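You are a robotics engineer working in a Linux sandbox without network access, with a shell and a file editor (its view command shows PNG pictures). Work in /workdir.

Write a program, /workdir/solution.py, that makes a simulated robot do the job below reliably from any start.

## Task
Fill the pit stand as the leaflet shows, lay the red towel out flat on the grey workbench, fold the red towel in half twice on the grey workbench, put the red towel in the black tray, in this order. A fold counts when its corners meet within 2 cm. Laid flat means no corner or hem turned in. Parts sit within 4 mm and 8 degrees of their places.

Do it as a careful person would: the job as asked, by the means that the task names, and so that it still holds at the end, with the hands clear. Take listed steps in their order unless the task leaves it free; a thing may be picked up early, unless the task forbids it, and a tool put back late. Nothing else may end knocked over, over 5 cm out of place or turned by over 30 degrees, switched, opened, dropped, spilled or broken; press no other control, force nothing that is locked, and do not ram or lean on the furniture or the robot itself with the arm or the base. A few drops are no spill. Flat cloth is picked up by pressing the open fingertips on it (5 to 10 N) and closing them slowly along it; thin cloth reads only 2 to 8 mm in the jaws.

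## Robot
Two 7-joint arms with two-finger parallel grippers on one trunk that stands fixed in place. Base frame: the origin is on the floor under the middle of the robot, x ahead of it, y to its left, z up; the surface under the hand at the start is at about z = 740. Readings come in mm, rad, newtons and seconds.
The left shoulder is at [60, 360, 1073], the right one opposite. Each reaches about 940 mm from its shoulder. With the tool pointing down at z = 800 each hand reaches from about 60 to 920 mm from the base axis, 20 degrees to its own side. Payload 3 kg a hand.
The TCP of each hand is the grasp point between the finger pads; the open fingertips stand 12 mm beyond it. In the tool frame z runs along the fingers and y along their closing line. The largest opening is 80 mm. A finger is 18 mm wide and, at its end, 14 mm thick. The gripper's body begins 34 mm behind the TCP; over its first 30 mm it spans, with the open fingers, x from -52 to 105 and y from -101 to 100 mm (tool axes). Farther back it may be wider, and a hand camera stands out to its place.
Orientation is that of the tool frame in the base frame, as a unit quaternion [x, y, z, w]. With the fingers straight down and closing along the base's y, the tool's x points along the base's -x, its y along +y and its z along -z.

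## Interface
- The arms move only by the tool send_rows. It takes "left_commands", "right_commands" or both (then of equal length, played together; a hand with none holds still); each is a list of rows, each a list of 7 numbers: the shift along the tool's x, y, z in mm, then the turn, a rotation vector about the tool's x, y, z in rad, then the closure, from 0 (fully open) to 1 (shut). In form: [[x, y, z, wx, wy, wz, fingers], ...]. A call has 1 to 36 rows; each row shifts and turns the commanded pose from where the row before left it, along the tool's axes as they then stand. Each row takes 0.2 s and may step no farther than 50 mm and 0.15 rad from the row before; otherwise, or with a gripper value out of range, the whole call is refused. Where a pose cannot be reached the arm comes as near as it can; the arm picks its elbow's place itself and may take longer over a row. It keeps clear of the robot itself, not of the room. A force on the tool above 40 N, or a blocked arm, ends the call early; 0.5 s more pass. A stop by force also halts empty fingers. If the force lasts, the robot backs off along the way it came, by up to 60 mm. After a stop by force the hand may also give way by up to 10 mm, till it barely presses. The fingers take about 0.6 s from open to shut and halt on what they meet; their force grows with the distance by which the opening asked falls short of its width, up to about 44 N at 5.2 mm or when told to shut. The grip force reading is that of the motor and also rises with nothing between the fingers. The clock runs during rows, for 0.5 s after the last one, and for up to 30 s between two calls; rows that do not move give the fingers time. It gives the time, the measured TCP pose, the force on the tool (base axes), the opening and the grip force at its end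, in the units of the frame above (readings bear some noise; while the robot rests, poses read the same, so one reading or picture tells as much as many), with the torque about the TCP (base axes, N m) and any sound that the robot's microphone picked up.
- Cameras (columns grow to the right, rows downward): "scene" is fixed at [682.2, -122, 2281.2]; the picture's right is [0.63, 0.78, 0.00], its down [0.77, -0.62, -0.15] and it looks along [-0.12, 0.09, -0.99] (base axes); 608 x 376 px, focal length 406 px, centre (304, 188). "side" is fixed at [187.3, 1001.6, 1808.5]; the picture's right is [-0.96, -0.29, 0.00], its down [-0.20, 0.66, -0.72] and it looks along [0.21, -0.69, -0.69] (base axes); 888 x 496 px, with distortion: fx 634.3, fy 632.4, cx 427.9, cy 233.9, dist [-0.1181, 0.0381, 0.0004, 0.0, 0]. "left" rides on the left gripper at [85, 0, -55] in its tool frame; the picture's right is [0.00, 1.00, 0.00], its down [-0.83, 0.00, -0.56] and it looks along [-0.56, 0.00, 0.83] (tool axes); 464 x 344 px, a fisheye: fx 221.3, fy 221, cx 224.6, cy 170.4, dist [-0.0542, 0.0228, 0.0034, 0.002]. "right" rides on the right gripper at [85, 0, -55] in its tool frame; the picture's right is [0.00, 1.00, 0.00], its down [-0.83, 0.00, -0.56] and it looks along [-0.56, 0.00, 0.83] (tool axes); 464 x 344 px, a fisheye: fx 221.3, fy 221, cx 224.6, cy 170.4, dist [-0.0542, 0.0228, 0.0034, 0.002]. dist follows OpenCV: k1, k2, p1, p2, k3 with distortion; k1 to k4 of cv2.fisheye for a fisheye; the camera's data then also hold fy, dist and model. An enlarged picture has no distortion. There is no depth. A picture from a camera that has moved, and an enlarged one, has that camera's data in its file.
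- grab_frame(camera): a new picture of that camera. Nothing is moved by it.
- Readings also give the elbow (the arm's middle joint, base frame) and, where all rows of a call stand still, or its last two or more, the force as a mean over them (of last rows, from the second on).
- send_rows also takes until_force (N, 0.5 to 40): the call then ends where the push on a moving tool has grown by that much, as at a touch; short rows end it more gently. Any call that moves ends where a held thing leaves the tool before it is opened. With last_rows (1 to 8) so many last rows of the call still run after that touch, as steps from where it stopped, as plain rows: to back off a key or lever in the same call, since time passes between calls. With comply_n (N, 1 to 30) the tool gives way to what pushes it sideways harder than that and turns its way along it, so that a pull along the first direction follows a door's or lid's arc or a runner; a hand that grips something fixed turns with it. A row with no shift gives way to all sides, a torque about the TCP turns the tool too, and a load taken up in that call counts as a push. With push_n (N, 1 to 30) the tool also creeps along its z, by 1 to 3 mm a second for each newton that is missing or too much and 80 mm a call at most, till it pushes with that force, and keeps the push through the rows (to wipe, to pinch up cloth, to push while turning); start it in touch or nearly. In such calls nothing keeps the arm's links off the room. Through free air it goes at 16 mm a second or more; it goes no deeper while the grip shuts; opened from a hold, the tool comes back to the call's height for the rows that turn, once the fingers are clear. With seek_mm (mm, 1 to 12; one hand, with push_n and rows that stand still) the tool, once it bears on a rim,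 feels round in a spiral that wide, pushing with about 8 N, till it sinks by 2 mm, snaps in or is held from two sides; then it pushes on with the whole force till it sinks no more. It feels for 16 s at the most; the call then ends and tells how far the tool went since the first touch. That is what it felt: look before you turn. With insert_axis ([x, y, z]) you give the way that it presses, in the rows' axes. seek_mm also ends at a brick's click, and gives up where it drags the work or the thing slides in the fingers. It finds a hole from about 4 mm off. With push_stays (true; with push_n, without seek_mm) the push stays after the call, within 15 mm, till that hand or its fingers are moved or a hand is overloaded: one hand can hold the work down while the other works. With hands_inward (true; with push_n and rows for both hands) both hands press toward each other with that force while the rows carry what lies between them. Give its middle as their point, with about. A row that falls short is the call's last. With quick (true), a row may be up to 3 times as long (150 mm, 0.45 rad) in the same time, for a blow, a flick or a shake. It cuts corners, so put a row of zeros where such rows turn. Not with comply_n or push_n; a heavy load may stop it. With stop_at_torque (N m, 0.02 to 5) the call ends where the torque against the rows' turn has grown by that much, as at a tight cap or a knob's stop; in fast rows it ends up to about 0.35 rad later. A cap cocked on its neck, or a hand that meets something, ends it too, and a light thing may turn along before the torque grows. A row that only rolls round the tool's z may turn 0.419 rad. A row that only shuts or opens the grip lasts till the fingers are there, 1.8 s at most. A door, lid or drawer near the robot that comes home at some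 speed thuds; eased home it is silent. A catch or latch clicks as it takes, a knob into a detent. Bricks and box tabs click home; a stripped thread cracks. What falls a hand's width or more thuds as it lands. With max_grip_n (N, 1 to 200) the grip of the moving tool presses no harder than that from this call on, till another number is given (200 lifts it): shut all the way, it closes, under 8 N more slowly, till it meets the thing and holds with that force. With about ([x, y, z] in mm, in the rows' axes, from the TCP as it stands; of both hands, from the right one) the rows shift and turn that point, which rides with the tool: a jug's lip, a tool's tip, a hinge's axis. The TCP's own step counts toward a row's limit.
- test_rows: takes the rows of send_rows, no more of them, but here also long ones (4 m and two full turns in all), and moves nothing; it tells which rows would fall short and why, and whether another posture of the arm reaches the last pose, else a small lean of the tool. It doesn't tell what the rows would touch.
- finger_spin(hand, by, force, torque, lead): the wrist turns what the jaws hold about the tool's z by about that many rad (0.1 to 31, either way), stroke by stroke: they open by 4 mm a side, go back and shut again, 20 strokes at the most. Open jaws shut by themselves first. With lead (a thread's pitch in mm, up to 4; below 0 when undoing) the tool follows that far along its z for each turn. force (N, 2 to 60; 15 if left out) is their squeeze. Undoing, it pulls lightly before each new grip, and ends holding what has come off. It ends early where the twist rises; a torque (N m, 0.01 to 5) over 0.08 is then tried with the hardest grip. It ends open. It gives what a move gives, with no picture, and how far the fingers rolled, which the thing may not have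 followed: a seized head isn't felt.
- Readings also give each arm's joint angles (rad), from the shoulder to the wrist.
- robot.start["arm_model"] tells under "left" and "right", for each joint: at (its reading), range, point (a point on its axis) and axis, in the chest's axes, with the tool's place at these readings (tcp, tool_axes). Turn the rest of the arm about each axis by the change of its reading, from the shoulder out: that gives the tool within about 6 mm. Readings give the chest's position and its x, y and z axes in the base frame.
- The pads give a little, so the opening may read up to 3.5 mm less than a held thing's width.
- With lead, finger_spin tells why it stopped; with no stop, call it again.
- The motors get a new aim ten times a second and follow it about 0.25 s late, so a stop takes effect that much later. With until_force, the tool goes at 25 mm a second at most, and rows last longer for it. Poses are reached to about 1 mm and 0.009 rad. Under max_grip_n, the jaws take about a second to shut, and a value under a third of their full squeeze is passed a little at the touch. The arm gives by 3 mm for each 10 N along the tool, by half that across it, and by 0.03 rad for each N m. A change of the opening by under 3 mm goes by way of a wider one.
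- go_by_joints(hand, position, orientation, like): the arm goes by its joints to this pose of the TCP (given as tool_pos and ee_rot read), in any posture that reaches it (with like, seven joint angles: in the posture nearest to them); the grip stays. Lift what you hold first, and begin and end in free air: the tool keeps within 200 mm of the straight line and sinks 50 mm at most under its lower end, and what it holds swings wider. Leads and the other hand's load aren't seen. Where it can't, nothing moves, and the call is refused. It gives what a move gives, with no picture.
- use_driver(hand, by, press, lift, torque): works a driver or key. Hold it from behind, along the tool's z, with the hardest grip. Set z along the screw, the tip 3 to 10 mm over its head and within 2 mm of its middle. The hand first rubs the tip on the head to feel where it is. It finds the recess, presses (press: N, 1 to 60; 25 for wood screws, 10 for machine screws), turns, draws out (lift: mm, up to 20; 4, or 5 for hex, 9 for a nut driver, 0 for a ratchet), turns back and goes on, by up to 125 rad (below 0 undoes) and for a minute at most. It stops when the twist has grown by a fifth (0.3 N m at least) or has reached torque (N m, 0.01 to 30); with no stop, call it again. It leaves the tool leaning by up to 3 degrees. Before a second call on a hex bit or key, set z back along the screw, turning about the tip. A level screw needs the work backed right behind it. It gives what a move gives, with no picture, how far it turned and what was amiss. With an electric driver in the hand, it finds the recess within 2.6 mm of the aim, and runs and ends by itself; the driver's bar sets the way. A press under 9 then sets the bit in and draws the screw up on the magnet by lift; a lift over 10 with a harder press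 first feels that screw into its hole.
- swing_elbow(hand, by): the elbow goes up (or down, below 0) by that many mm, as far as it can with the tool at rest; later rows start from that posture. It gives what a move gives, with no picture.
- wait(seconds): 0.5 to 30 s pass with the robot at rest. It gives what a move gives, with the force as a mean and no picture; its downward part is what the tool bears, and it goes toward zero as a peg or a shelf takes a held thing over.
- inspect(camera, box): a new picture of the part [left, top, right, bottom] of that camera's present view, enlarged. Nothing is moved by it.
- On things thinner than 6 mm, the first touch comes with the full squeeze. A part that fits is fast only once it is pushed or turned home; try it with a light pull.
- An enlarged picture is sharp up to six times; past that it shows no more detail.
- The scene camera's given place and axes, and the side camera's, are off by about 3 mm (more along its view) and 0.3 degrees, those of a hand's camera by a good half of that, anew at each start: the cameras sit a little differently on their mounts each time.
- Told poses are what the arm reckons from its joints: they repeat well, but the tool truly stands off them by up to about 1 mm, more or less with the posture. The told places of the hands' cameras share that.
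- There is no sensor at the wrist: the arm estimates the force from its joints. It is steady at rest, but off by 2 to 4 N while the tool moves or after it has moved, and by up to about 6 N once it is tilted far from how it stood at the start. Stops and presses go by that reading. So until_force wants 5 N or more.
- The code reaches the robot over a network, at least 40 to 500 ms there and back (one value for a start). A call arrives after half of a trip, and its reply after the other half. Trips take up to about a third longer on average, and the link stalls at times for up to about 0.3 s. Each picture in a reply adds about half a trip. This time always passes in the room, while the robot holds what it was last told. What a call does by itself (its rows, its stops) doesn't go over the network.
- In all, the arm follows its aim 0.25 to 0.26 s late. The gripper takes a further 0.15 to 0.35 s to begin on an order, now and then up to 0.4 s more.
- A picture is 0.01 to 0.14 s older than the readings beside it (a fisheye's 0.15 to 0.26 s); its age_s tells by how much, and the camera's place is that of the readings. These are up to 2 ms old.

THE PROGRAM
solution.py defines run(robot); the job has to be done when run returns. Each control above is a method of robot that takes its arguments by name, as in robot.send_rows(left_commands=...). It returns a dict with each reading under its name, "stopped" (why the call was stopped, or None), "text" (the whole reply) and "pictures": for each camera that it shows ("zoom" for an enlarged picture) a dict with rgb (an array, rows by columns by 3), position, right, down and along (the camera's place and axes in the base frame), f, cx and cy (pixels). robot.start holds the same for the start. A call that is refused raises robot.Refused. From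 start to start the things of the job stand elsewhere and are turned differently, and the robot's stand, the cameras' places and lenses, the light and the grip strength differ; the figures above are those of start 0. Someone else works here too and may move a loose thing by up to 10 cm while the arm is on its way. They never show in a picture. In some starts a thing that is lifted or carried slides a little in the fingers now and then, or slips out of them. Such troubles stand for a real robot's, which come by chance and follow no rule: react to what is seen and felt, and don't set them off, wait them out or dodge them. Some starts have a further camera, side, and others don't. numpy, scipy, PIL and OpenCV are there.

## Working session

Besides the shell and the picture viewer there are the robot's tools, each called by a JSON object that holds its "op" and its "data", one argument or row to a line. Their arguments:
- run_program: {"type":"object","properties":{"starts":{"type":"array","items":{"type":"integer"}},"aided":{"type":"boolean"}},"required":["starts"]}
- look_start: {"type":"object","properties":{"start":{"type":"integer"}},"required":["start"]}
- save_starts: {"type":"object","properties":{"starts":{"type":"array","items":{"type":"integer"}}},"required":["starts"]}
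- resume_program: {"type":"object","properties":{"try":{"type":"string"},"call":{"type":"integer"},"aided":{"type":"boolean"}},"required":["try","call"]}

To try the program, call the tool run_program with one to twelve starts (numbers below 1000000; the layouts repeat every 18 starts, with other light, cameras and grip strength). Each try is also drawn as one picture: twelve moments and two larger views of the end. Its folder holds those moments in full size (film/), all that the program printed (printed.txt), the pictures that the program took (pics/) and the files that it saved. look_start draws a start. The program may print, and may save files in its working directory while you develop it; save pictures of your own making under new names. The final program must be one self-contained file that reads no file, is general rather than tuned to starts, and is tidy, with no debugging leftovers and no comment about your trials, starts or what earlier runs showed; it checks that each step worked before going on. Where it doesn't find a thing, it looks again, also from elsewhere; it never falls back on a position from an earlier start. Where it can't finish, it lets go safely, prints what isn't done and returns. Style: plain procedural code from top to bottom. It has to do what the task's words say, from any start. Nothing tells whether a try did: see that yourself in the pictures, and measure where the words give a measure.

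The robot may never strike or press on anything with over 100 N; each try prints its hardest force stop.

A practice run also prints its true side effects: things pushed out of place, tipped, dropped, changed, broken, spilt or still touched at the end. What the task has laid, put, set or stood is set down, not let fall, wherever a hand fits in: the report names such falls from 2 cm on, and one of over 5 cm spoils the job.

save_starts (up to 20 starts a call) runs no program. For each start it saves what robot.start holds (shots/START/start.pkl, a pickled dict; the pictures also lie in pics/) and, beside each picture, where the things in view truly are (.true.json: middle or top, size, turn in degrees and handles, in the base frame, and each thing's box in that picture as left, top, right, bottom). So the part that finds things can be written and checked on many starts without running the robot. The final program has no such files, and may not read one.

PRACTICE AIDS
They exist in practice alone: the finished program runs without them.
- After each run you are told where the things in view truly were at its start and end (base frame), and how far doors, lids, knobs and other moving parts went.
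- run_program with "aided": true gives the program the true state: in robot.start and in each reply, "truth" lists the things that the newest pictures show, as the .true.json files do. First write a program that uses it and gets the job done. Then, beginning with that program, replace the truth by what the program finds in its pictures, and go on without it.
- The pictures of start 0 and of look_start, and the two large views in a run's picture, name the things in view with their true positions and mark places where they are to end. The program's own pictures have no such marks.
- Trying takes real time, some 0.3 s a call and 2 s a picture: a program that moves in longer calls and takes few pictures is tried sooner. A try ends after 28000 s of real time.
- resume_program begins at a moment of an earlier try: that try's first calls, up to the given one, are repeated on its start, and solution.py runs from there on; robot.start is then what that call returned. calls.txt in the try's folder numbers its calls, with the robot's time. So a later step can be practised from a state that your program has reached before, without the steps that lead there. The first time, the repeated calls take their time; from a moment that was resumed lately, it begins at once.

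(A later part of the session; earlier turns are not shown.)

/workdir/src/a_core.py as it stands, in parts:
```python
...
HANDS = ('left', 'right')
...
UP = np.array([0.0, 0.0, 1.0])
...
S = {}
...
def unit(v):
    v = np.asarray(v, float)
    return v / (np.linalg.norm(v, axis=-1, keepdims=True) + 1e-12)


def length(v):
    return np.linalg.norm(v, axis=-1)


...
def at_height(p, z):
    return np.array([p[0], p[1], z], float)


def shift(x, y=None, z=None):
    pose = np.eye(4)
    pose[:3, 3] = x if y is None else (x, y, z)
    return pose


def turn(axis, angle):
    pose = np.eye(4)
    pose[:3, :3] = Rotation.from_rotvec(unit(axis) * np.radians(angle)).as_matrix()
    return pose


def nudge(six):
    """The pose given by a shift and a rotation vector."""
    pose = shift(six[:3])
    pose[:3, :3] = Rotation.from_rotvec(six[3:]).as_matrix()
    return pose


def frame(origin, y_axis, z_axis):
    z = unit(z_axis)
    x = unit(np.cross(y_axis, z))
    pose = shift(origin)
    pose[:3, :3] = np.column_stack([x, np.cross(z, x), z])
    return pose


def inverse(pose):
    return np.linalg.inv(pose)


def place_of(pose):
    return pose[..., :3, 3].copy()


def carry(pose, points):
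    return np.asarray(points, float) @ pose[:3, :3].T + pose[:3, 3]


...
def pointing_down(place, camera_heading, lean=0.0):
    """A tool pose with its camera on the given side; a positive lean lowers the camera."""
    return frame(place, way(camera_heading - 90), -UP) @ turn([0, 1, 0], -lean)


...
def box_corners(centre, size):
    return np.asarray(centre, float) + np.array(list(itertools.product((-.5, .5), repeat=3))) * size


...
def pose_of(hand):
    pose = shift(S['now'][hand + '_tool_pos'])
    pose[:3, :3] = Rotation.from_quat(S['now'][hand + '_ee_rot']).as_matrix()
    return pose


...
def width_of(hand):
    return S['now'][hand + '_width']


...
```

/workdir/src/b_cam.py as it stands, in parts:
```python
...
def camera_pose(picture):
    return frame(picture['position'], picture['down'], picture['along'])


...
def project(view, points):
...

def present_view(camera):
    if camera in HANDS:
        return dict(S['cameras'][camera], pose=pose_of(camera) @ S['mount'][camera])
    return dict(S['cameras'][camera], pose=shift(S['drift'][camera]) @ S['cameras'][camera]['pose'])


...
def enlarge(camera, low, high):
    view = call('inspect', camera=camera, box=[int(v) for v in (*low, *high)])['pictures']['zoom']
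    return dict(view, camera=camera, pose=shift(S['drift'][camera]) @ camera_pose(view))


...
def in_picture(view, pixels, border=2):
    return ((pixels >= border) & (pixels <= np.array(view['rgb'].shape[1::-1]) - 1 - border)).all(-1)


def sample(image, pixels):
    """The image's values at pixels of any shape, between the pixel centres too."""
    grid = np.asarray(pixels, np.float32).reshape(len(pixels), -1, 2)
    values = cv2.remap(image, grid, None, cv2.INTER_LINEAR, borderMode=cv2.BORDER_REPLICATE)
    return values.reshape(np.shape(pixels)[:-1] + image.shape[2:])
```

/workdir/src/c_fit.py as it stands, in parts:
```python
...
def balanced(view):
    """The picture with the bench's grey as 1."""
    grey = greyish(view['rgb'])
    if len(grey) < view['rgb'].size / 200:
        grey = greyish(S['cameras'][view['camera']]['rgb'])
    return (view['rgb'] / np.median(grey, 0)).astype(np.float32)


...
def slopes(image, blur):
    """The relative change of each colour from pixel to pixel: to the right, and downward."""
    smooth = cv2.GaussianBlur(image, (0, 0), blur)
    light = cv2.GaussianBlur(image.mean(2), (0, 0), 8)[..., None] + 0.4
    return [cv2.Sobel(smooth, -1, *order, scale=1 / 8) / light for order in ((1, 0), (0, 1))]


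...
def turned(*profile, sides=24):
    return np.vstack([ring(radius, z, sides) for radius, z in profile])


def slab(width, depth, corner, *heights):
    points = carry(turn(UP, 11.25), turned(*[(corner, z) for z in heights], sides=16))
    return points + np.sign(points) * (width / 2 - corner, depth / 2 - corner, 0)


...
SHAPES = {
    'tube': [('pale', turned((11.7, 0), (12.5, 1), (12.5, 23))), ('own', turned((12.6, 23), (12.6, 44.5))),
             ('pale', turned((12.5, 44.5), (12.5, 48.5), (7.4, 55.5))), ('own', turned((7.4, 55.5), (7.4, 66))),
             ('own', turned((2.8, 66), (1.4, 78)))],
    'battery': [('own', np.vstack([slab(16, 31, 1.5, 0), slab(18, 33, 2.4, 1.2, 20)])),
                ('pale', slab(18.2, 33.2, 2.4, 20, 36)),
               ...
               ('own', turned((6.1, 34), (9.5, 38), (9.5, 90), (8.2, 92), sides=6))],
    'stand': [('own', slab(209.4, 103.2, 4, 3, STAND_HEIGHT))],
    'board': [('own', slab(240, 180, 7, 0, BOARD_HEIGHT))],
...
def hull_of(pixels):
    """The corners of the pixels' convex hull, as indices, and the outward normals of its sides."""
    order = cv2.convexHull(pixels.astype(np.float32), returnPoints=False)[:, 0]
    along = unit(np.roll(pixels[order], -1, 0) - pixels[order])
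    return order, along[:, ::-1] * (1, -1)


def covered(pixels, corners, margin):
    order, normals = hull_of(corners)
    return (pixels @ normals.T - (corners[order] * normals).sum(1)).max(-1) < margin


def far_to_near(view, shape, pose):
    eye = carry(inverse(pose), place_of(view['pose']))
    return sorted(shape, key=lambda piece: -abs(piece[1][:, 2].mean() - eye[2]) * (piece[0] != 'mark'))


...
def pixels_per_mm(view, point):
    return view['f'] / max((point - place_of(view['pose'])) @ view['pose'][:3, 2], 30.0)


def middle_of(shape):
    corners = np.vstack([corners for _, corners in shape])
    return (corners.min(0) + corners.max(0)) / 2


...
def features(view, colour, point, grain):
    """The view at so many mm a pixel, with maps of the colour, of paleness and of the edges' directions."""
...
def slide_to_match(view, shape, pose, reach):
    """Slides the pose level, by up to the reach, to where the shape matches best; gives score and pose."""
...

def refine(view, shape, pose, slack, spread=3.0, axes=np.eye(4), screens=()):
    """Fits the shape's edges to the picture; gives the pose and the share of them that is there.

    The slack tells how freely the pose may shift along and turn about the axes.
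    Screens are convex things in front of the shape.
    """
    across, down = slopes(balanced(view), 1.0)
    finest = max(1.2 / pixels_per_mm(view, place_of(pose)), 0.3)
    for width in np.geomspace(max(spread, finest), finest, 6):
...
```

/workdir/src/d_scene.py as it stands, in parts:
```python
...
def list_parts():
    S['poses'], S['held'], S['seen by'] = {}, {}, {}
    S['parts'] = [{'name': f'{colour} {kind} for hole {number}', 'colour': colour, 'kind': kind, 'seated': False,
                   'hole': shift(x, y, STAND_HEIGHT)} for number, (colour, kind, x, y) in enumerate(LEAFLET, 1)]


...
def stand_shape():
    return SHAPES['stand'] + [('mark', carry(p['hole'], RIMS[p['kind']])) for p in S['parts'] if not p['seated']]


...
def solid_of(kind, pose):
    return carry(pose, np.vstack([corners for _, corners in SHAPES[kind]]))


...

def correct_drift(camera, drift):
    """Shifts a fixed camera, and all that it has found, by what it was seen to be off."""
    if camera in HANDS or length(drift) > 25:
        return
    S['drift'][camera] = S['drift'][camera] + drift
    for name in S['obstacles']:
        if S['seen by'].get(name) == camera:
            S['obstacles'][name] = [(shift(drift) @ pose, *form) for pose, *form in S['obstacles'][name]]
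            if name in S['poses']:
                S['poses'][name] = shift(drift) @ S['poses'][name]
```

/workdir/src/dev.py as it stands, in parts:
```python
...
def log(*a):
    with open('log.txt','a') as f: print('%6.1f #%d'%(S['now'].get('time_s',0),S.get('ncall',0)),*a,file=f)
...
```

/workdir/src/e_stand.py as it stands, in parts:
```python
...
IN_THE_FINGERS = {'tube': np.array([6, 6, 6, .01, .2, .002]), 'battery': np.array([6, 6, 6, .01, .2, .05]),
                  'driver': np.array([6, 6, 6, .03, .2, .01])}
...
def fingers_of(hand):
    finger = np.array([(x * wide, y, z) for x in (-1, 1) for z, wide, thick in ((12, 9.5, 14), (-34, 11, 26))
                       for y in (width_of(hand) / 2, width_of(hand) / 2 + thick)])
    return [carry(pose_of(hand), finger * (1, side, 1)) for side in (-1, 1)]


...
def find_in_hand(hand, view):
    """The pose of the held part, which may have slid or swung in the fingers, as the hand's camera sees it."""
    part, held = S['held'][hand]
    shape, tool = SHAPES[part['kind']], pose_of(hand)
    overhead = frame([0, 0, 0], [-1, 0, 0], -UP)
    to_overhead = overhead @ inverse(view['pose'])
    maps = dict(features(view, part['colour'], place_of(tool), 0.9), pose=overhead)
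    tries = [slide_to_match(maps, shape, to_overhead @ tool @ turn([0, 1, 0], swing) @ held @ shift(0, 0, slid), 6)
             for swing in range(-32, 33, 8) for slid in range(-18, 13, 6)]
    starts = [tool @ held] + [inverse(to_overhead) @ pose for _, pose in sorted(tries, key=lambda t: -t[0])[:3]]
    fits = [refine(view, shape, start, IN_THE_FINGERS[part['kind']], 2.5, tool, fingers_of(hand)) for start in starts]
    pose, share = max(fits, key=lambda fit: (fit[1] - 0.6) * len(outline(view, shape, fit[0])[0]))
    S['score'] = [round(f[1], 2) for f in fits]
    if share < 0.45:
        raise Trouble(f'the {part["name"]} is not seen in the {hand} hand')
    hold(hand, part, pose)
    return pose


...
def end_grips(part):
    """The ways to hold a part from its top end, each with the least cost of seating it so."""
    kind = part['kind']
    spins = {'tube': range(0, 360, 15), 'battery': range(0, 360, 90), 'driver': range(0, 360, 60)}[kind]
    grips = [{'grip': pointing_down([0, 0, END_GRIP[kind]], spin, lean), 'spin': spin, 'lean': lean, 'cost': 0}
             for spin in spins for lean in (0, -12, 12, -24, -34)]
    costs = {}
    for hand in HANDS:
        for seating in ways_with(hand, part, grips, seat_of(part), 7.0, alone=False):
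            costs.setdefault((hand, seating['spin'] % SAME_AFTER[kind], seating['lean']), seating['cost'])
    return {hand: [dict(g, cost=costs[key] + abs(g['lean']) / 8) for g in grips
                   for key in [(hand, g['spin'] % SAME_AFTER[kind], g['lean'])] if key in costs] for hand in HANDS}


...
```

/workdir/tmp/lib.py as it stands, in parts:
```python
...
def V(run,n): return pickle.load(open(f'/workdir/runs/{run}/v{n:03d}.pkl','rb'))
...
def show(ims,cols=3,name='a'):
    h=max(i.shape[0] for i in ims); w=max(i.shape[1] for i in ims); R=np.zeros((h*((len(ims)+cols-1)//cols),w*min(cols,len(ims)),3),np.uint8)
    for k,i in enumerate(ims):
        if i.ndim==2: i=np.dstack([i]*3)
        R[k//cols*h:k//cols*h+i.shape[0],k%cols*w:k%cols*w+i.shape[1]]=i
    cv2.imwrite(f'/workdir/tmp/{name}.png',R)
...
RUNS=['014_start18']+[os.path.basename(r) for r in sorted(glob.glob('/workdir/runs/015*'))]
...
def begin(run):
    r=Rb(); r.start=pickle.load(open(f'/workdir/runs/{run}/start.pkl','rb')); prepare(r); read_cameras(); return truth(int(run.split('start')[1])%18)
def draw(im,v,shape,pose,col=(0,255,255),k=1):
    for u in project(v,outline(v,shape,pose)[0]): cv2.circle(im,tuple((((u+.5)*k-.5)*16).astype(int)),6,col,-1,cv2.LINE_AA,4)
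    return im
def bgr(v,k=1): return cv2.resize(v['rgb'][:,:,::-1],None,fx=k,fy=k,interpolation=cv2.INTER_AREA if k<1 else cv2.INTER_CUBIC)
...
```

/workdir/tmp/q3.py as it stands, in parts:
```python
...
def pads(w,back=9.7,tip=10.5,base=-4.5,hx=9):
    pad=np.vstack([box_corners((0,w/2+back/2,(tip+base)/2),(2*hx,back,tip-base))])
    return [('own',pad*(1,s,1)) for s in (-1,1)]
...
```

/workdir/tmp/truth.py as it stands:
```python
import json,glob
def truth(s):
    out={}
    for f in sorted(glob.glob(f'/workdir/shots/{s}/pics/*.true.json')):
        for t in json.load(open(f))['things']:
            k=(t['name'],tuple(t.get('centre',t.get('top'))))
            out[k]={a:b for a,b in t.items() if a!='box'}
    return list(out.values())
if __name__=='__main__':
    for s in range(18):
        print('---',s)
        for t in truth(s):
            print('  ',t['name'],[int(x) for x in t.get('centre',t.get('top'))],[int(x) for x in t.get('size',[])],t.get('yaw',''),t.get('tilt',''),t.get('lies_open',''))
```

View /workdir/tmp/a.png

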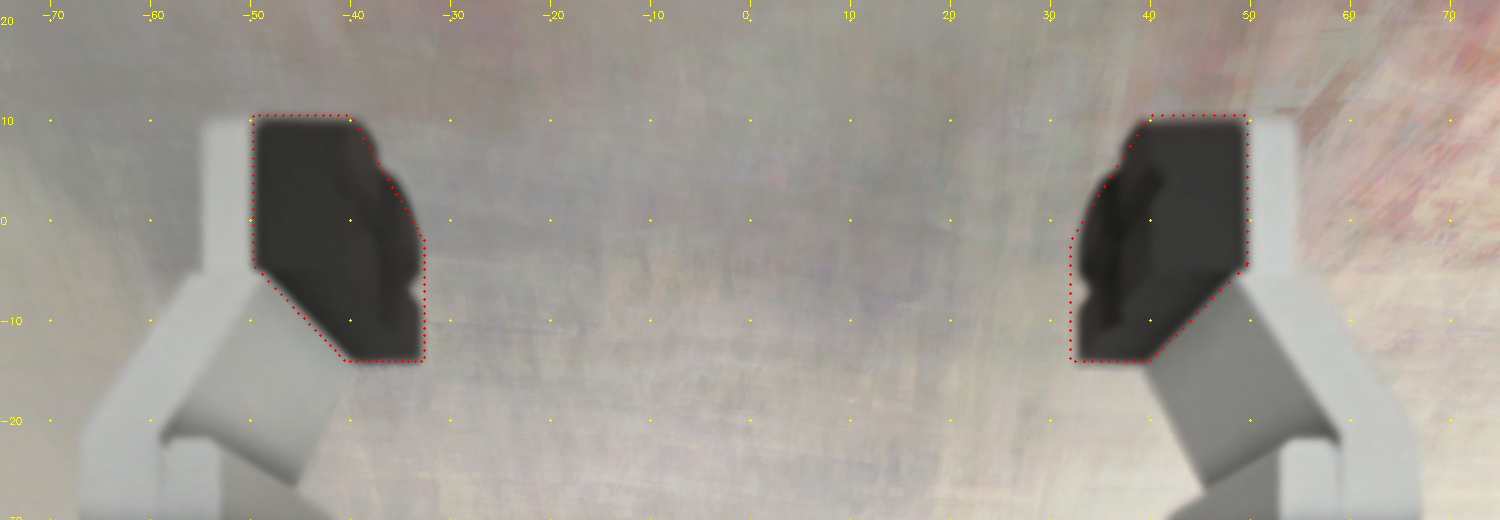

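```bash
cd /workdir && python3 - <<'E'
def rep(a,b,n=1):
    global s
    assert s.count(a)>=1,a
    s=s.replace(a,b) if n==0 else s.replace(a,b,n)
p='src/b_cam.py'; s=open(p).read()
rep('''def present_view(camera):
    if camera in HANDS:
        return dict(S['cameras'][camera], pose=pose_of(camera) @ S['mount'][camera])
    return dict(S['cameras'][camera], pose=shift(S['drift'][camera]) @ S['cameras'][camera]['pose'])
''','''def present_view(camera):
    told = pose_of(camera) @ S['mount'][camera] if camera in HANDS else S['cameras'][camera]['pose']
    return dict(S['cameras'][camera], pose=told @ shift(S['drift'][camera]))
''')
rep("pose=shift(S['drift'][camera]) @ camera_pose(view))","pose=camera_pose(view) @ shift(S['drift'][camera]))")
open(p,'w').write(s)
p='src/d_scene.py'; s=open(p).read()
rep("S['drift'][camera] = S['drift'][camera] + drift","S['drift'][camera] = S['drift'][camera] + drift @ S['cameras'][camera]['pose'][:3, :3]")
rep('''def correct_drift(''','''def calibrate(hand):
    """Finds how far the hand's camera sits off its told place, by where it sees the open fingers' pads."""
    tool = pose_of(hand)
    view = look(hand, carry(tool, box_corners((0, 0, 4), (24, 118, 30))))
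    starts = [shift(deeper * unit(place_of(tool - view['pose']))) @ tool for deeper in range(-12, 13, 3)]
    fits = [refine(view, SHAPES['pads'], start, np.array([8, 8, 8, 0, 0, 0]), 1.5)
            for start in best_matches(view, SHAPES['pads'], 'black', starts, 0.6)]
    pose, share = max(fits, key=lambda fit: fit[1])
    log('calibrate', hand, share, place_of(pose - tool) @ view['pose'][:3, :3])
    if share > 0.85:
        S['drift'][hand] = S['drift'][hand] - place_of(pose - tool) @ view['pose'][:3, :3]


def correct_drift(''')
open(p,'w').write(s)
p='src/c_fit.py'; s=open(p).read()
rep('''    'stand': [('own',''','''    'pads': [('own', box_corners((0, side * 45.1, 4.3), (18, 9.6, 15))) for side in (-1, 1)],
    'stand': [('own',''')
rep('''def refine(''','''def best_matches(view, shape, colour, poses, grain):
    """The three poses that match best, after each has slid across the line of sight."""
    overhead = frame([0, 0, 0], [-1, 0, 0], -UP)
    to_overhead = overhead @ inverse(view['pose'])
    maps = dict(features(view, colour, carry(poses[0], middle_of(shape)), grain), pose=overhead)
    tries = sorted((slide_to_match(maps, shape, to_overhead @ pose, 8) for pose in poses), key=lambda entry: -entry[0])
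    return [inverse(to_overhead) @ pose for _, pose in tries[:3]]


def refine(''')
open(p,'w').write(s)
p='src/e_stand.py'; s=open(p).read()
a=s.index("    overhead = frame("); b=s.index("    fits = [refine(view, shape, start, IN_THE")
s=s[:a]+'''    slips = [tool @ turn([0, 1, 0], swing) @ held @ shift(0, 0, slid) for swing in range(-32, 33, 8) for slid in (-16, -8, 0, 8)]
    starts = [tool @ held] + best_matches(view, shape, part['colour'], slips, 0.9)
'''+s[b:]
rep("'driver': range(0, 360, 60)}[kind]","'driver': range(30, 360, 60)}[kind]")
open(p,'w').write(s)
E
cat >> tmp/lib.py <<'E'
def cal_from_start():
    global look
    old=look; look=lambda h,p: dict(present_view(h),camera=h)
    for h in HANDS: calibrate(h)
    look=old
def VC(run,n):
    v=V(run,n); S['now'].update(v['now']); return dict(v,pose=camera_pose(v)@shift(S['drift'][v['camera']])) if 'along' in v else v
E
cat > tmp/q4.py <<'E'
exec(open('/workdir/tmp/lib.py').read())
A=[]
for run in RUNS+['017_start36','017_start48','017_start51']:
    begin(run); list_parts(); cal_from_start(); res={h:[] for h in HANDS}
    ns=[2] if '017' not in run else range(2,120)
    for n in ns:
        try: v=VC(run,n)
        except: break
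        if v['camera'] not in HANDS or 'along' not in v: continue
        t=[t for t in (v.get('truth') or truth(int(run.split('start')[1])%18)) if t['name']=='pit stand']
        if not t: continue
        t=t[0]; P=shift(at_height(t['centre'],740))@turn(UP,t['yaw'])
        if not in_picture(v,project(v,solid_of('stand',P))).mean()>.7 or length(place_of(P-pose_of(v['camera']))[:2])>120: continue
        p,sh=refine(v,stand_shape(),P,np.array([8,8,8,0,0,.05]),3.,screens=fingers_of(v['camera']))
        if sh>.85: res[v['camera']].append(place_of(p-P)@pose_of(v['camera'])[:3,:3])
    for h in HANDS:
        if res[h]: print(run,h,len(res[h]),'drift',S['drift'][h],'resid',np.median(res[h],0),np.std(res[h],0)); A.append(np.median(res[h],0))
print(np.mean(A,0),np.std(A,0))
E
python3 tmp/q4.py
```

```text
014_start18 left 1 drift [-0.29 -3.87  1.88] resid [1.66 0.07 1.01] [0. 0. 0.]
015_start19 left 1 drift [-0.41 -2.2  -2.12] resid [0.39 1.65 0.62] [0. 0. 0.]
015_start20 left 1 drift [ 1.77  0.43 -0.03] resid [1.05 0.48 1.09] [0. 0. 0.]
015_start21 left 1 drift [ 1.29 -1.09 -2.29] resid [0.65 0.18 1.02] [0. 0. 0.]
015_start22 left 1 drift [ 1.49 -2.27 -2.34] resid [0.03 0.6  1.09] [0. 0. 0.]
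015_start23 left 1 drift [-2.15 -1.74 -0.65] resid [ 0.63 -0.81  1.72] [0. 0. 0.]
015_start24 left 1 drift [-0.24  0.15  0.49] resid [1.67 0.01 2.1 ] [0. 0. 0.]
015_start27 left 1 drift [ 0.37 -2.34  0.53] resid [-0.1   0.61  1.33] [0. 0. 0.]
015_start28 left 1 drift [ 0.25 -1.68 -0.87] resid [ 1.41 -0.24  2.17] [0. 0. 0.]
015_start30 left 1 drift [-0.87  0.   -0.81] resid [1.47 0.92 0.54] [0. 0. 0.]
015_start32 left 1 drift [-0.52 -2.76 -0.29] resid [0.99 1.19 1.85] [0. 0. 0.]
015_start33 left 1 drift [0. 0. 0.] resid [0.03 0.45 4.69] [0. 0. 0.]
015_start34 left 1 drift [-0.16 -2.12 -2.7 ] resid [1.25 0.6  1.87] [0. 0. 0.]
017_start36 left 6 drift [-1.38 -2.67  3.49] resid [0.89 0.91 1.07] [0.61 0.4  0.21]
017_start48 left 6 drift [ 0.73 -1.02  1.58] resid [ 0.61 -0.68  0.65] [1.91 0.69 1.55]
017_start51 left 4 drift [ 2.17 -0.86 -1.86] resid [0.6  0.21 1.19] [0.46 0.38 0.36]
017_start51 right 1 drift [ 1.   -3.    2.17] resid [1.58 2.91 1.43] [0. 0. 0.]
[0.87 0.53 1.5 ] [0.57 0.85 0.93]
```

```bash
cd /workdir && sed -i 's/side \* 45.1, 4.3/side * 44.7, 2.4/' src/c_fit.py && python3 tmp/q4.py | tail -7
cat > tmp/q5.py <<'E'
exec(open('/workdir/tmp/lib.py').read())
def tru(v,part):
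    c=[t for t in v['truth'] if part['kind'] in t['name'] and (part['colour'] in t['name'] or part['kind']=='battery')]
    return min(c,key=lambda t:length(t['centre']-place_of(pose_of(v['camera']))))
if __name__=='__main__':
  run='017_start36'; begin(run); list_parts(); cal_from_start(); ims=[]
  for k,grip,ns in ((0,pointing_down([0,0,47],0),(4,7)),(3,pointing_down([0,0,45],0,-12),(24,25,27,28)),(4,pointing_down([0,0,45],0),(32,35,36)),(5,pointing_down([0,0,80],30),(45,48,49,50,52,53)),(5,frame([2.5*0,0,47],[1,0,0],[0,1,0]),(43,44))):
    for n in ns:
        v=VC(run,n); h=v['camera']; part=S['parts'][k]
        if inverse(grip)[0,3]<-20: grip=grip@turn(UP,180)
        S['held'][h]=part,inverse(grip); p=find_in_hand(h,v); t=tru(v,part); T=pose_of(h)
        print(n,S['score'],place_of(S['held'][h][1]),S['held'][h][1][:3,2]*57.3,'err',(carry(p,middle_of(SHAPES[part['kind']]))-t['centre'])@T[:3,:3],'tilt %.1f'%np.degrees(np.arccos(p[2,2])),t['tilt'])
        if n in (7,28,36,45,49,43): ims.append(draw(bgr(v,1.15),v,SHAPES[part['kind']],p,k=1.15))
  show(ims,3)
E
python3 tmp/q5.py
```

```text
015_start33 left 1 drift [0. 0. 0.] resid [0.03 0.45 4.69] [0. 0. 0.]
015_start34 left 1 drift [-0.18 -0.75 -3.5 ] resid [0.58 0.58 0.44] [0. 0. 0.]
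017_start36 left 6 drift [-1.37 -1.29  2.64] resid [ 0.23  0.92 -0.41] [0.61 0.4  0.21]
017_start48 left 6 drift [0.73 0.35 0.75] resid [-0.07 -0.69 -0.81] [1.92 0.69 1.57]
017_start51 left 4 drift [ 2.16  0.51 -2.63] resid [-0.1   0.2  -0.22] [0.46 0.37 0.36]
017_start51 right 1 drift [ 1.01 -1.62  1.36] resid [ 0.89  2.91 -0.02] [0. 0. 0.]
[0.23 0.53 0.15] [0.54 0.85 1.24]
4 [0.93, 0.93, 0.93, 0.93] [ 2.07 -0.5  48.35] [ -1.04   1.4  -57.27] err [ 0.42  0.1  -0.13] tilt 1.5 2
7 [0.96, 0.96, 0.96, 0.96] [ 2.5  -1.16 47.94] [ -0.7    1.43 -57.28] err [ 1.38 -0.09 -0.54] tilt 0.2 1
24 [0.96, 0.96, 0.96, 0.96] [-7.7   1.21 44.55] [ 10.46  -0.41 -56.33] err [-1.09  0.55  0.47] tilt 1.5 1
25 [0.96, 0.96, 0.96, 0.96] [-8.07  1.04 44.57] [ 10.48  -0.3  -56.33] err [-1.58  1.01  0.81] tilt 0.7 2
27 [0.94, 0.94, 0.94, 0.73] [-7.8   1.67 44.34] [ 10.63  -0.51 -56.3 ] err [-1.22  1.38  0.31] tilt 0.8 2
28 [0.94, 0.94, 0.94, 0.94] [-7.73  0.77 44.94] [ 10.62  -0.23 -56.31] err [-1.49  0.81  0.62] tilt 0.7 2
32 [0.98, 0.98, 0.98, 0.98] [-0.16  0.13 45.1 ] [ -2.76  -0.06 -57.23] err [-0.92 -0.14  0.64] tilt 3.1 1
35 [0.97, 0.97, 0.97, 0.97] [ 0.1   0.23 45.5 ] [ -2.84  -0.1  -57.23] err [-0.2  -0.31  1.07] tilt 0.3 3
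36 [0.96, 0.96, 0.96, 0.96] [ 0.68  0.11 45.42] [ -2.68  -0.21 -57.24] err [-0.96 -0.24  0.54] tilt 0.2 3
45 [0.91, 0.91, 0.91, 0.91] [-1.24  0.94 83.79] [ -3.98  -0.16 -57.16] err [-2.24  1.77  2.99] tilt 3.7 1
48 [0.95, 0.95, 0.95, 0.95] [ 5.53  0.64 84.38] [-14.     0.51 -55.56] err [-3.27  1.86  5.14] tilt 13.3 0
49 [0.92, 0.92, 0.92, 0.92] [-0.57  1.44 83.94] [ -5.64  -0.04 -57.02] err [-2.26  1.61  2.61] tilt 6.3 11
50 [0.94, 0.94, 0.95, 0.94] [ 2.17  0.35 84.72] [ -9.36   0.55 -56.53] err [-2.73  2.    4.4 ] tilt 8.5 0
52 [0.93, 0.93, 0.93, 0.93] [-0.29  0.94 83.88] [ -5.37  -0.11 -57.05] err [-1.99  1.26  3.15] tilt 7.9 12
53 [0.92, 0.92, 0.93, 0.93] [-1.67  1.03 83.28] [ -3.73  -0.21 -57.18] err [-2.13  1.74  2.75] tilt 14.0 17
43 [0.67, 0.56, 0.57, 0.59] [46.21  1.34  1.27] [-55.45  -0.8  -14.43] err [ -0.46   0.49 -20.71] tilt 60.5 90
44 [0.59, 0.8, 0.5, 0.8] [45.08  1.37 -0.85] [-55.34  -0.58  14.85] err [-1.28  1.07  0.34] tilt 46.8 47
```

View /workdir/tmp/a.png

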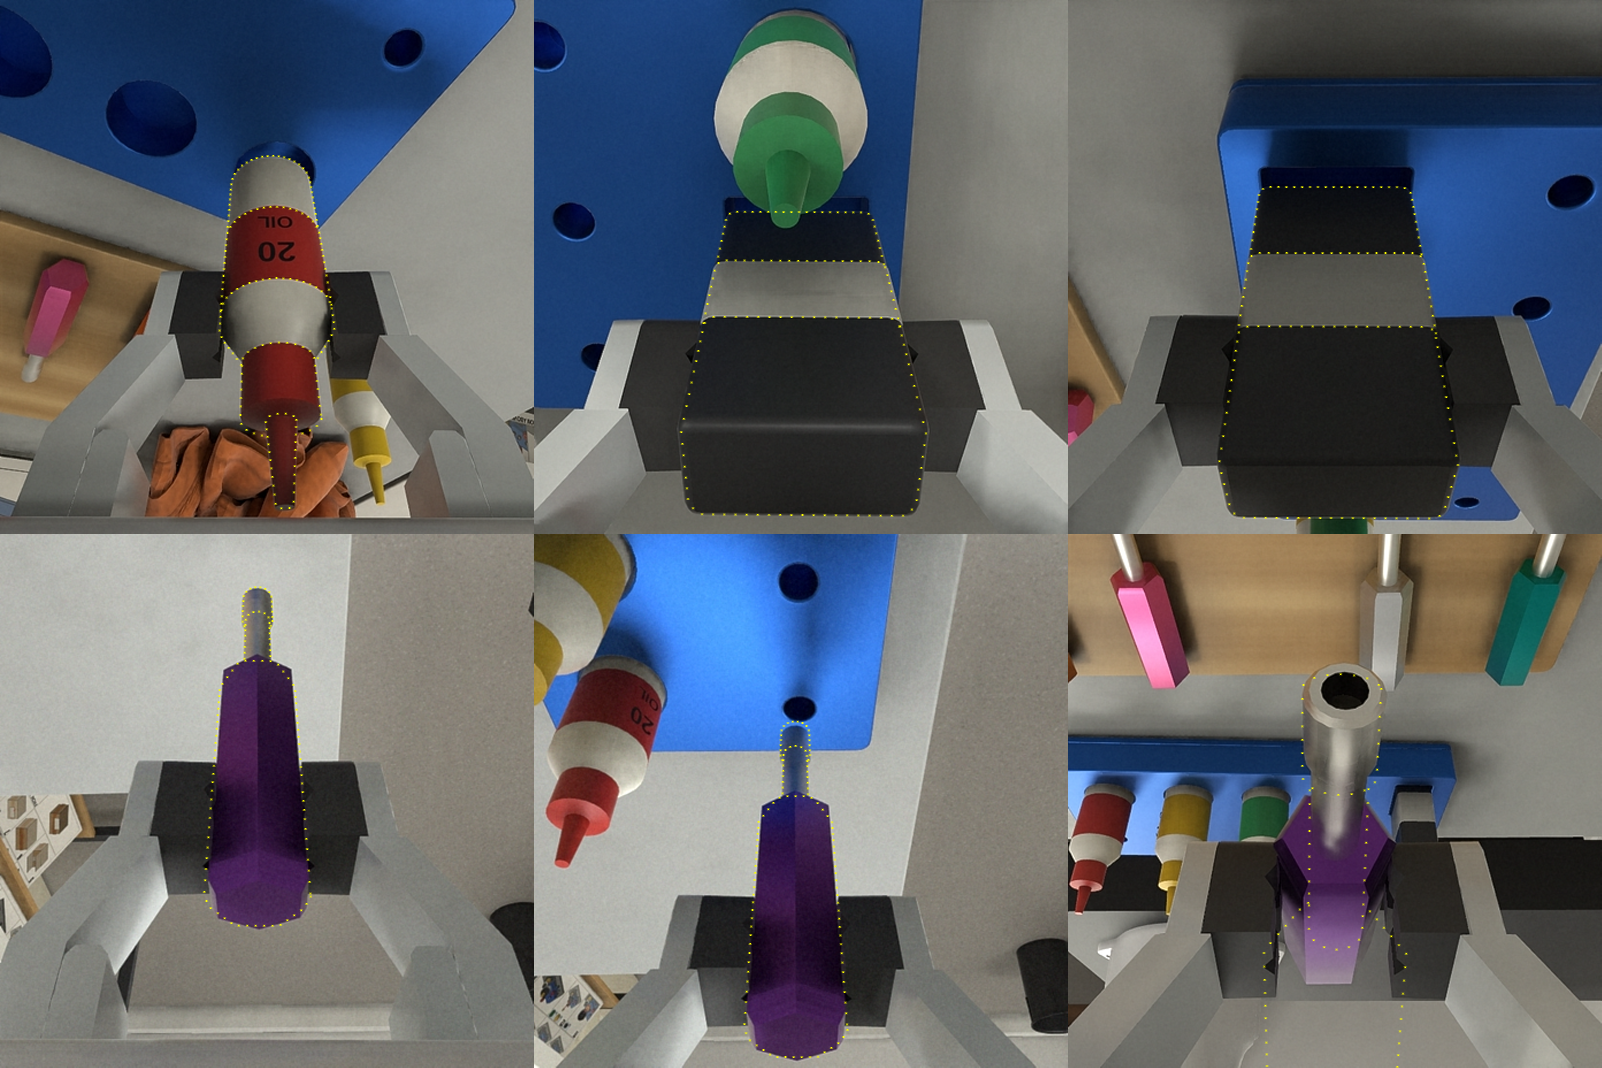

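```bash
cd /workdir && sed -i "s/'driver': range(30, 360, 60)}/'driver': range(0, 360, 60)}/" src/e_stand.py && cat > tmp/q6.py <<'E'
exec(open('/workdir/tmp/lib.py').read())
import re
KIND=sys.argv[1]
def model(d):
    if KIND=='driver':
        return [('pale',turned((d[0]-.7,d[10]),(d[0],d[10]+.7),(d[0],d[1]),(d[2],d[1]+2))),('pale',turned((d[2],d[1]+2),(d[2],d[3]))),('own',turned((d[4],d[3]),(d[6],d[5]),(d[6],d[7]),(d[8],d[9]),sides=6))]
    if KIND=='battery':
        a,b,c,e,z1,z2,top,ex,bot=d
        return [('own', np.vstack([slab(a-2*e, b-2*e, c-e+.01, bot), slab(a, b, c, bot+e, z1)])),('pale', slab(a+ex, b+ex, c, z1, z2)),('own', np.vstack([slab(a, b, c, z2, top-e), slab(a-2*e, b-2*e, c-e+.01, top)]))]
    r,r0,z1,z2,z3,r2,z4,z5,r3,r4,top,bot=d
    return [('pale', turned((r0, bot), (r, bot+1), (r, z1))), ('own', turned((r+.1, z1), (r+.1, z2))),('pale', turned((r, z2), (r, z3), (r2, z4))), ('own', turned((r2, z4), (r2, z5))),('own', turned((r3, z5), (r4, top)))]
D0=np.array({'driver':[4.4,10,3.5,34,6.1,38,9.5,90,8.2,92,0],'battery':[18,33,2.4,1.1,20,36,58,.2,0],'tube':[12.5,11.7,23,44.5,48.5,7.4,55.5,66,2.8,1.4,78,0]}[KIND],float)
MID=middle_of(SHAPES[KIND]); items=[]
for run in ('016_start36','017_start36','017_start48','017_start51'):
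    begin(run); list_parts(); cal_from_start(); n=0
    for l in open(f'/workdir/runs/{run}/log.txt'):
        w=l.split()
        if len(w)<3: continue
        if w[2]=='view': n=int(w[3]); continue
        if w[2] not in ('held','find','sits'): continue
        v=VC(run,n); h=v['camera']
        if h not in HANDS or 'along' not in v: continue
        T=pose_of(h)
        for t in v['truth']:
            if KIND not in t['name'] or 'silver' in t['name']: continue
            c=np.array(t['centre'],float)
            if w[2]=='held':
                if length(c-place_of(T))>45: continue
                ax=T[:3,:3]@unit(np.array(re.findall(r'\[([^\]]*)\]',l)[-1].split(),float))
                P=frame(c,T[:3,1],ax)
                if (KIND=='driver' and width_of(h)>17) or (KIND=='battery' and width_of(h)<25): P=P@turn(UP,90)
            elif t['tilt']==0: P=shift(c)@turn(UP,t['yaw'])
            elif t['tilt']==90 and KIND=='driver' and c[2]>752: P=shift(c)@turn(UP,t['yaw'])@turn([1,0,0],90)
            else: continue
            P=P@shift(-MID)
            if not in_picture(v,project(v,solid_of(KIND,P))).all() or length(c-place_of(v['pose']))>260: continue
            sc=fingers_of(h); P1,sh=refine(v,SHAPES[KIND],P,np.array([3,3,3,.03,.03,.03]),2.,screens=sc)
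            if sh<.78 or length(carry(P1,MID)-c)>4 or abs(np.degrees(np.arccos(P1[2,2]))-t['tilt'])>5: continue
            items.append(dict(v={k:x for k,x in v.items() if k not in('truth','now')},P=P1,t=t,sc=sc,sl=slopes(balanced(v),1.0),held=w[2]=='held',T=T,id=(run[-2:],n)))
items=[i for i in items if i['held']][:70]+[i for i in items if not i['held']][::3][:40]
print(len(items),sum(i['held'] for i in items))
def outl(view,shape,dsh,pose):
    pts=np.zeros((0,3+3*len(D0))); nr=np.zeros((0,2)); sh=[(p,np.hstack([c,d])) for (p,c),d in zip(shape,dsh)]
    for paint,cc in far_to_near(view,sh,pose):
        cc=np.hstack([carry(pose,cc[:,:3]),cc[:,3:]]); px=project(view,cc[:,:3]); order,out=hull_of(px); loop=cc[[*order,order[0]]]
        run=np.concatenate([[0],np.cumsum(length(np.diff(px[[*order,order[0]]],axis=0)))]); st=np.arange(1e-3,run[-1],1.0*pixels_per_mm(view,loop[0,:3]))
        shown=~covered(project(view,pts[:,:3]),px,.3)
        pts=np.vstack([pts[shown],np.column_stack([np.interp(st,run,c) for c in loop.T])]); nr=np.vstack([nr[shown],out[np.searchsorted(run,st)-1]])
    return pts,nr
D=D0.copy(); m=len(D)
for width in (.9,.7,.6,.5,.45,.4,.35,.3,.3,.3,.3,.3):
    shape=model(D); dsh=[np.hstack([(model(D+.01*e)[k][1]-shape[k][1])*100 for e in np.eye(m)]) for k in range(len(shape))]
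    H=np.eye(m)/1.0**2*4; g=(D0-D)/1.0**2*4; back=[]
    for it in items:
        v,P=it['v'],it['P']; pts,nr=outl(v,shape,dsh,P); px=project(v,pts[:,:3]); ok=in_picture(v,px,4); k=pixels_per_mm(v,pts[0,:3])
        for s in it['sc']: ok&=~covered(px,project(v,s),1.5*k)
        pts,nr,px=pts[ok],nr[ok],px[ok]; blur=max(width*k,1.2); off=np.linspace(-3,3,61)*blur; line=px[:,None]+off[:,None]*nr[:,None]
        e=length(sample(it['sl'][0],line)*nr[:,:1,None]+sample(it['sl'][1],line)*nr[:,1:,None])**2
        near=e**2*np.exp(-.5*(off/blur)**2)+1e-20; w=near.max(1)/(near.max(1)+.03**4); r=near@off/near.sum(1); w=w/(1+(r/blur)**2)/(1.2**2)
        ef=lambda q:((project(v,q)-px)*nr).sum(1)*100; c=carry(P,MID); piv=shift(c)
        Jp=np.column_stack([ef(carry(piv@nudge(s/100)@inverse(piv),pts[:,:3])) for s in np.diag([1,1,1,.01,.01,.01])])
        Jd=np.column_stack([ef(pts[:,:3]+pts[:,3+3*j:6+3*j]@P[:3,:3].T/100) for j in range(m)])
        A=Jp.T*w@Jp+np.diag([1/.8**2]*3+[.01]*3); b=Jp.T*w@r; b[:3]+=(it['t']['centre']-c)/.8**2
        ax=P[:3,2]
        if it['t']['tilt']<=1: s=.5 if it['t']['tilt']==0 else 1.3; A[3,3]+=1/s**2; A[4,4]+=1/s**2; b[3:5]+=np.cross(ax,UP)[:2]*100/s**2
        else: j=unit(np.cross(UP,ax)); A[3:,3:]+=np.outer(j,j)/.6**2; b[3:]+=j*(np.radians(it['t']['tilt'])-np.arccos(ax[2]))*100/.6**2
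        B=Jp.T*w@Jd; Ai=np.linalg.inv(A); H+=Jd.T*w@Jd-B.T@Ai@B; g+=Jd.T*w@r-B.T@Ai@b; back.append((Ai,b,B,piv))
    dD=np.linalg.solve(H,g); D+=dD
    for it,(Ai,b,B,piv) in zip(items,back): it['P']=piv@nudge(Ai@(b-B@dD)*[1,1,1,.01,.01,.01])@inverse(piv)@it['P']
print(D0,D,sep='\n'); ims=[]
for name,shape in (('old',SHAPES[KIND]),('new',model(D))):
    E={0:[],1:[]}
    for it in items:
        if it['held']:
            P1,sh=refine(it['v'],shape,it['P'],IN_THE_FINGERS[KIND],2.5,it['T'],it['sc']); a,b=inverse(it['T'])@P1,inverse(it['T'])@it['P']
            E[abs(b[2,2])>.7].append([*place_of(a-b),np.degrees(np.cross(b[:3,2],a[:3,2])[1]),sh,*((carry(P1,MID)-it['t']['centre'])@it['T'][:3,:3])])
    for k in E:
        if E[k]: print(name,k,len(E[k]),np.mean(E[k],0),np.std(E[k],0))
hs=[i for i in items if i['held']]
show([draw(bgr(i['v']),i['v'],model(D),i['P'])[:,90:374] for i in hs[::max(1,len(hs)//10)][:10]],5,KIND)
E
(OMP_NUM_THREADS=1 python3 tmp/q6.py driver > tmp/o1 2>&1 &  (OMP_NUM_THREADS=1 python3 tmp/q6.py battery;OMP_NUM_THREADS=1 python3 tmp/q6.py tube) > tmp/o2 2>&1; wait); cat tmp/o1 tmp/o2
```

```text
63 59
[ 4.4 10.   3.5 34.   6.1 38.   9.5 90.   8.2 92.   0. ]
[ 4.52 10.94  3.63 34.76  6.98 37.69  9.58 89.69  7.99 91.98  0.52]
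old 0 37 [-1.69 -0.01  1.52 -0.32  0.83 -1.81  1.41  1.21] [3.07 0.43 4.65 1.91 0.04 3.62 0.6  3.36]
old 1 22 [ 0.01  0.04 -0.42 -0.77  0.93  0.93  0.76 -0.44] [0.33 0.07 0.28 0.55 0.02 0.64 0.58 0.51]
new 0 37 [-1.23  0.04  1.66 -0.71  0.84 -1.38  1.52  1.11] [2.44 0.29 3.66 1.64 0.04 2.79 0.57 2.58]
new 1 22 [ 0.79  0.01  0.23  1.42  0.93 -0.04  0.76  0.35] [2.72 0.07 0.23 4.24 0.02 0.92 0.56 0.86]
16 13
[18.  33.   2.4  1.1 20.  36.  58.   0.2  0. ]
[17.81 33.02  2.65  0.84 20.71 36.71 57.77  0.51 -0.3 ]
old 1 13 [-0.44 -0.    1.25  2.26  0.97 -1.56  0.35  0.88] [0.38 0.02 0.29 0.38 0.02 0.52 0.61 0.44]
new 1 13 [ 0.01  0.    0.01  0.02  0.97  0.02  0.38 -0.26] [0.02 0.01 0.04 0.07 0.01 0.45 0.65 0.39]
36 27
[12.5 11.7 23.  44.5 48.5  7.4 55.5 66.   2.8  1.4 78.   0. ]
[12.61 11.69 22.35 44.24 47.81  7.48 55.42 65.58  2.98  1.63 78.51  0.09]
old 0 2 [-0.   -0.01  0.07 -0.17  0.94  0.1   0.55  0.01] [0.38 0.03 0.34 0.06 0.03 0.63 0.3  0.23]
old 1 25 [ 0.46 -0.02 -0.16 -0.18  0.92  0.57  0.11 -0.03] [0.21 0.03 0.29 0.19 0.03 0.69 0.58 0.43]
new 0 2 [ 0.28  0.01 -0.32  0.3   0.95  0.39  0.58 -0.07] [0.26 0.01 0.3  0.29 0.03 0.52 0.32 0.04]
new 1 25 [-0.01 -0.01  0.06  0.08  0.91 -0.08  0.12  0.19] [0.11 0.03 0.16 0.11 0.03 0.61 0.58 0.36]
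```

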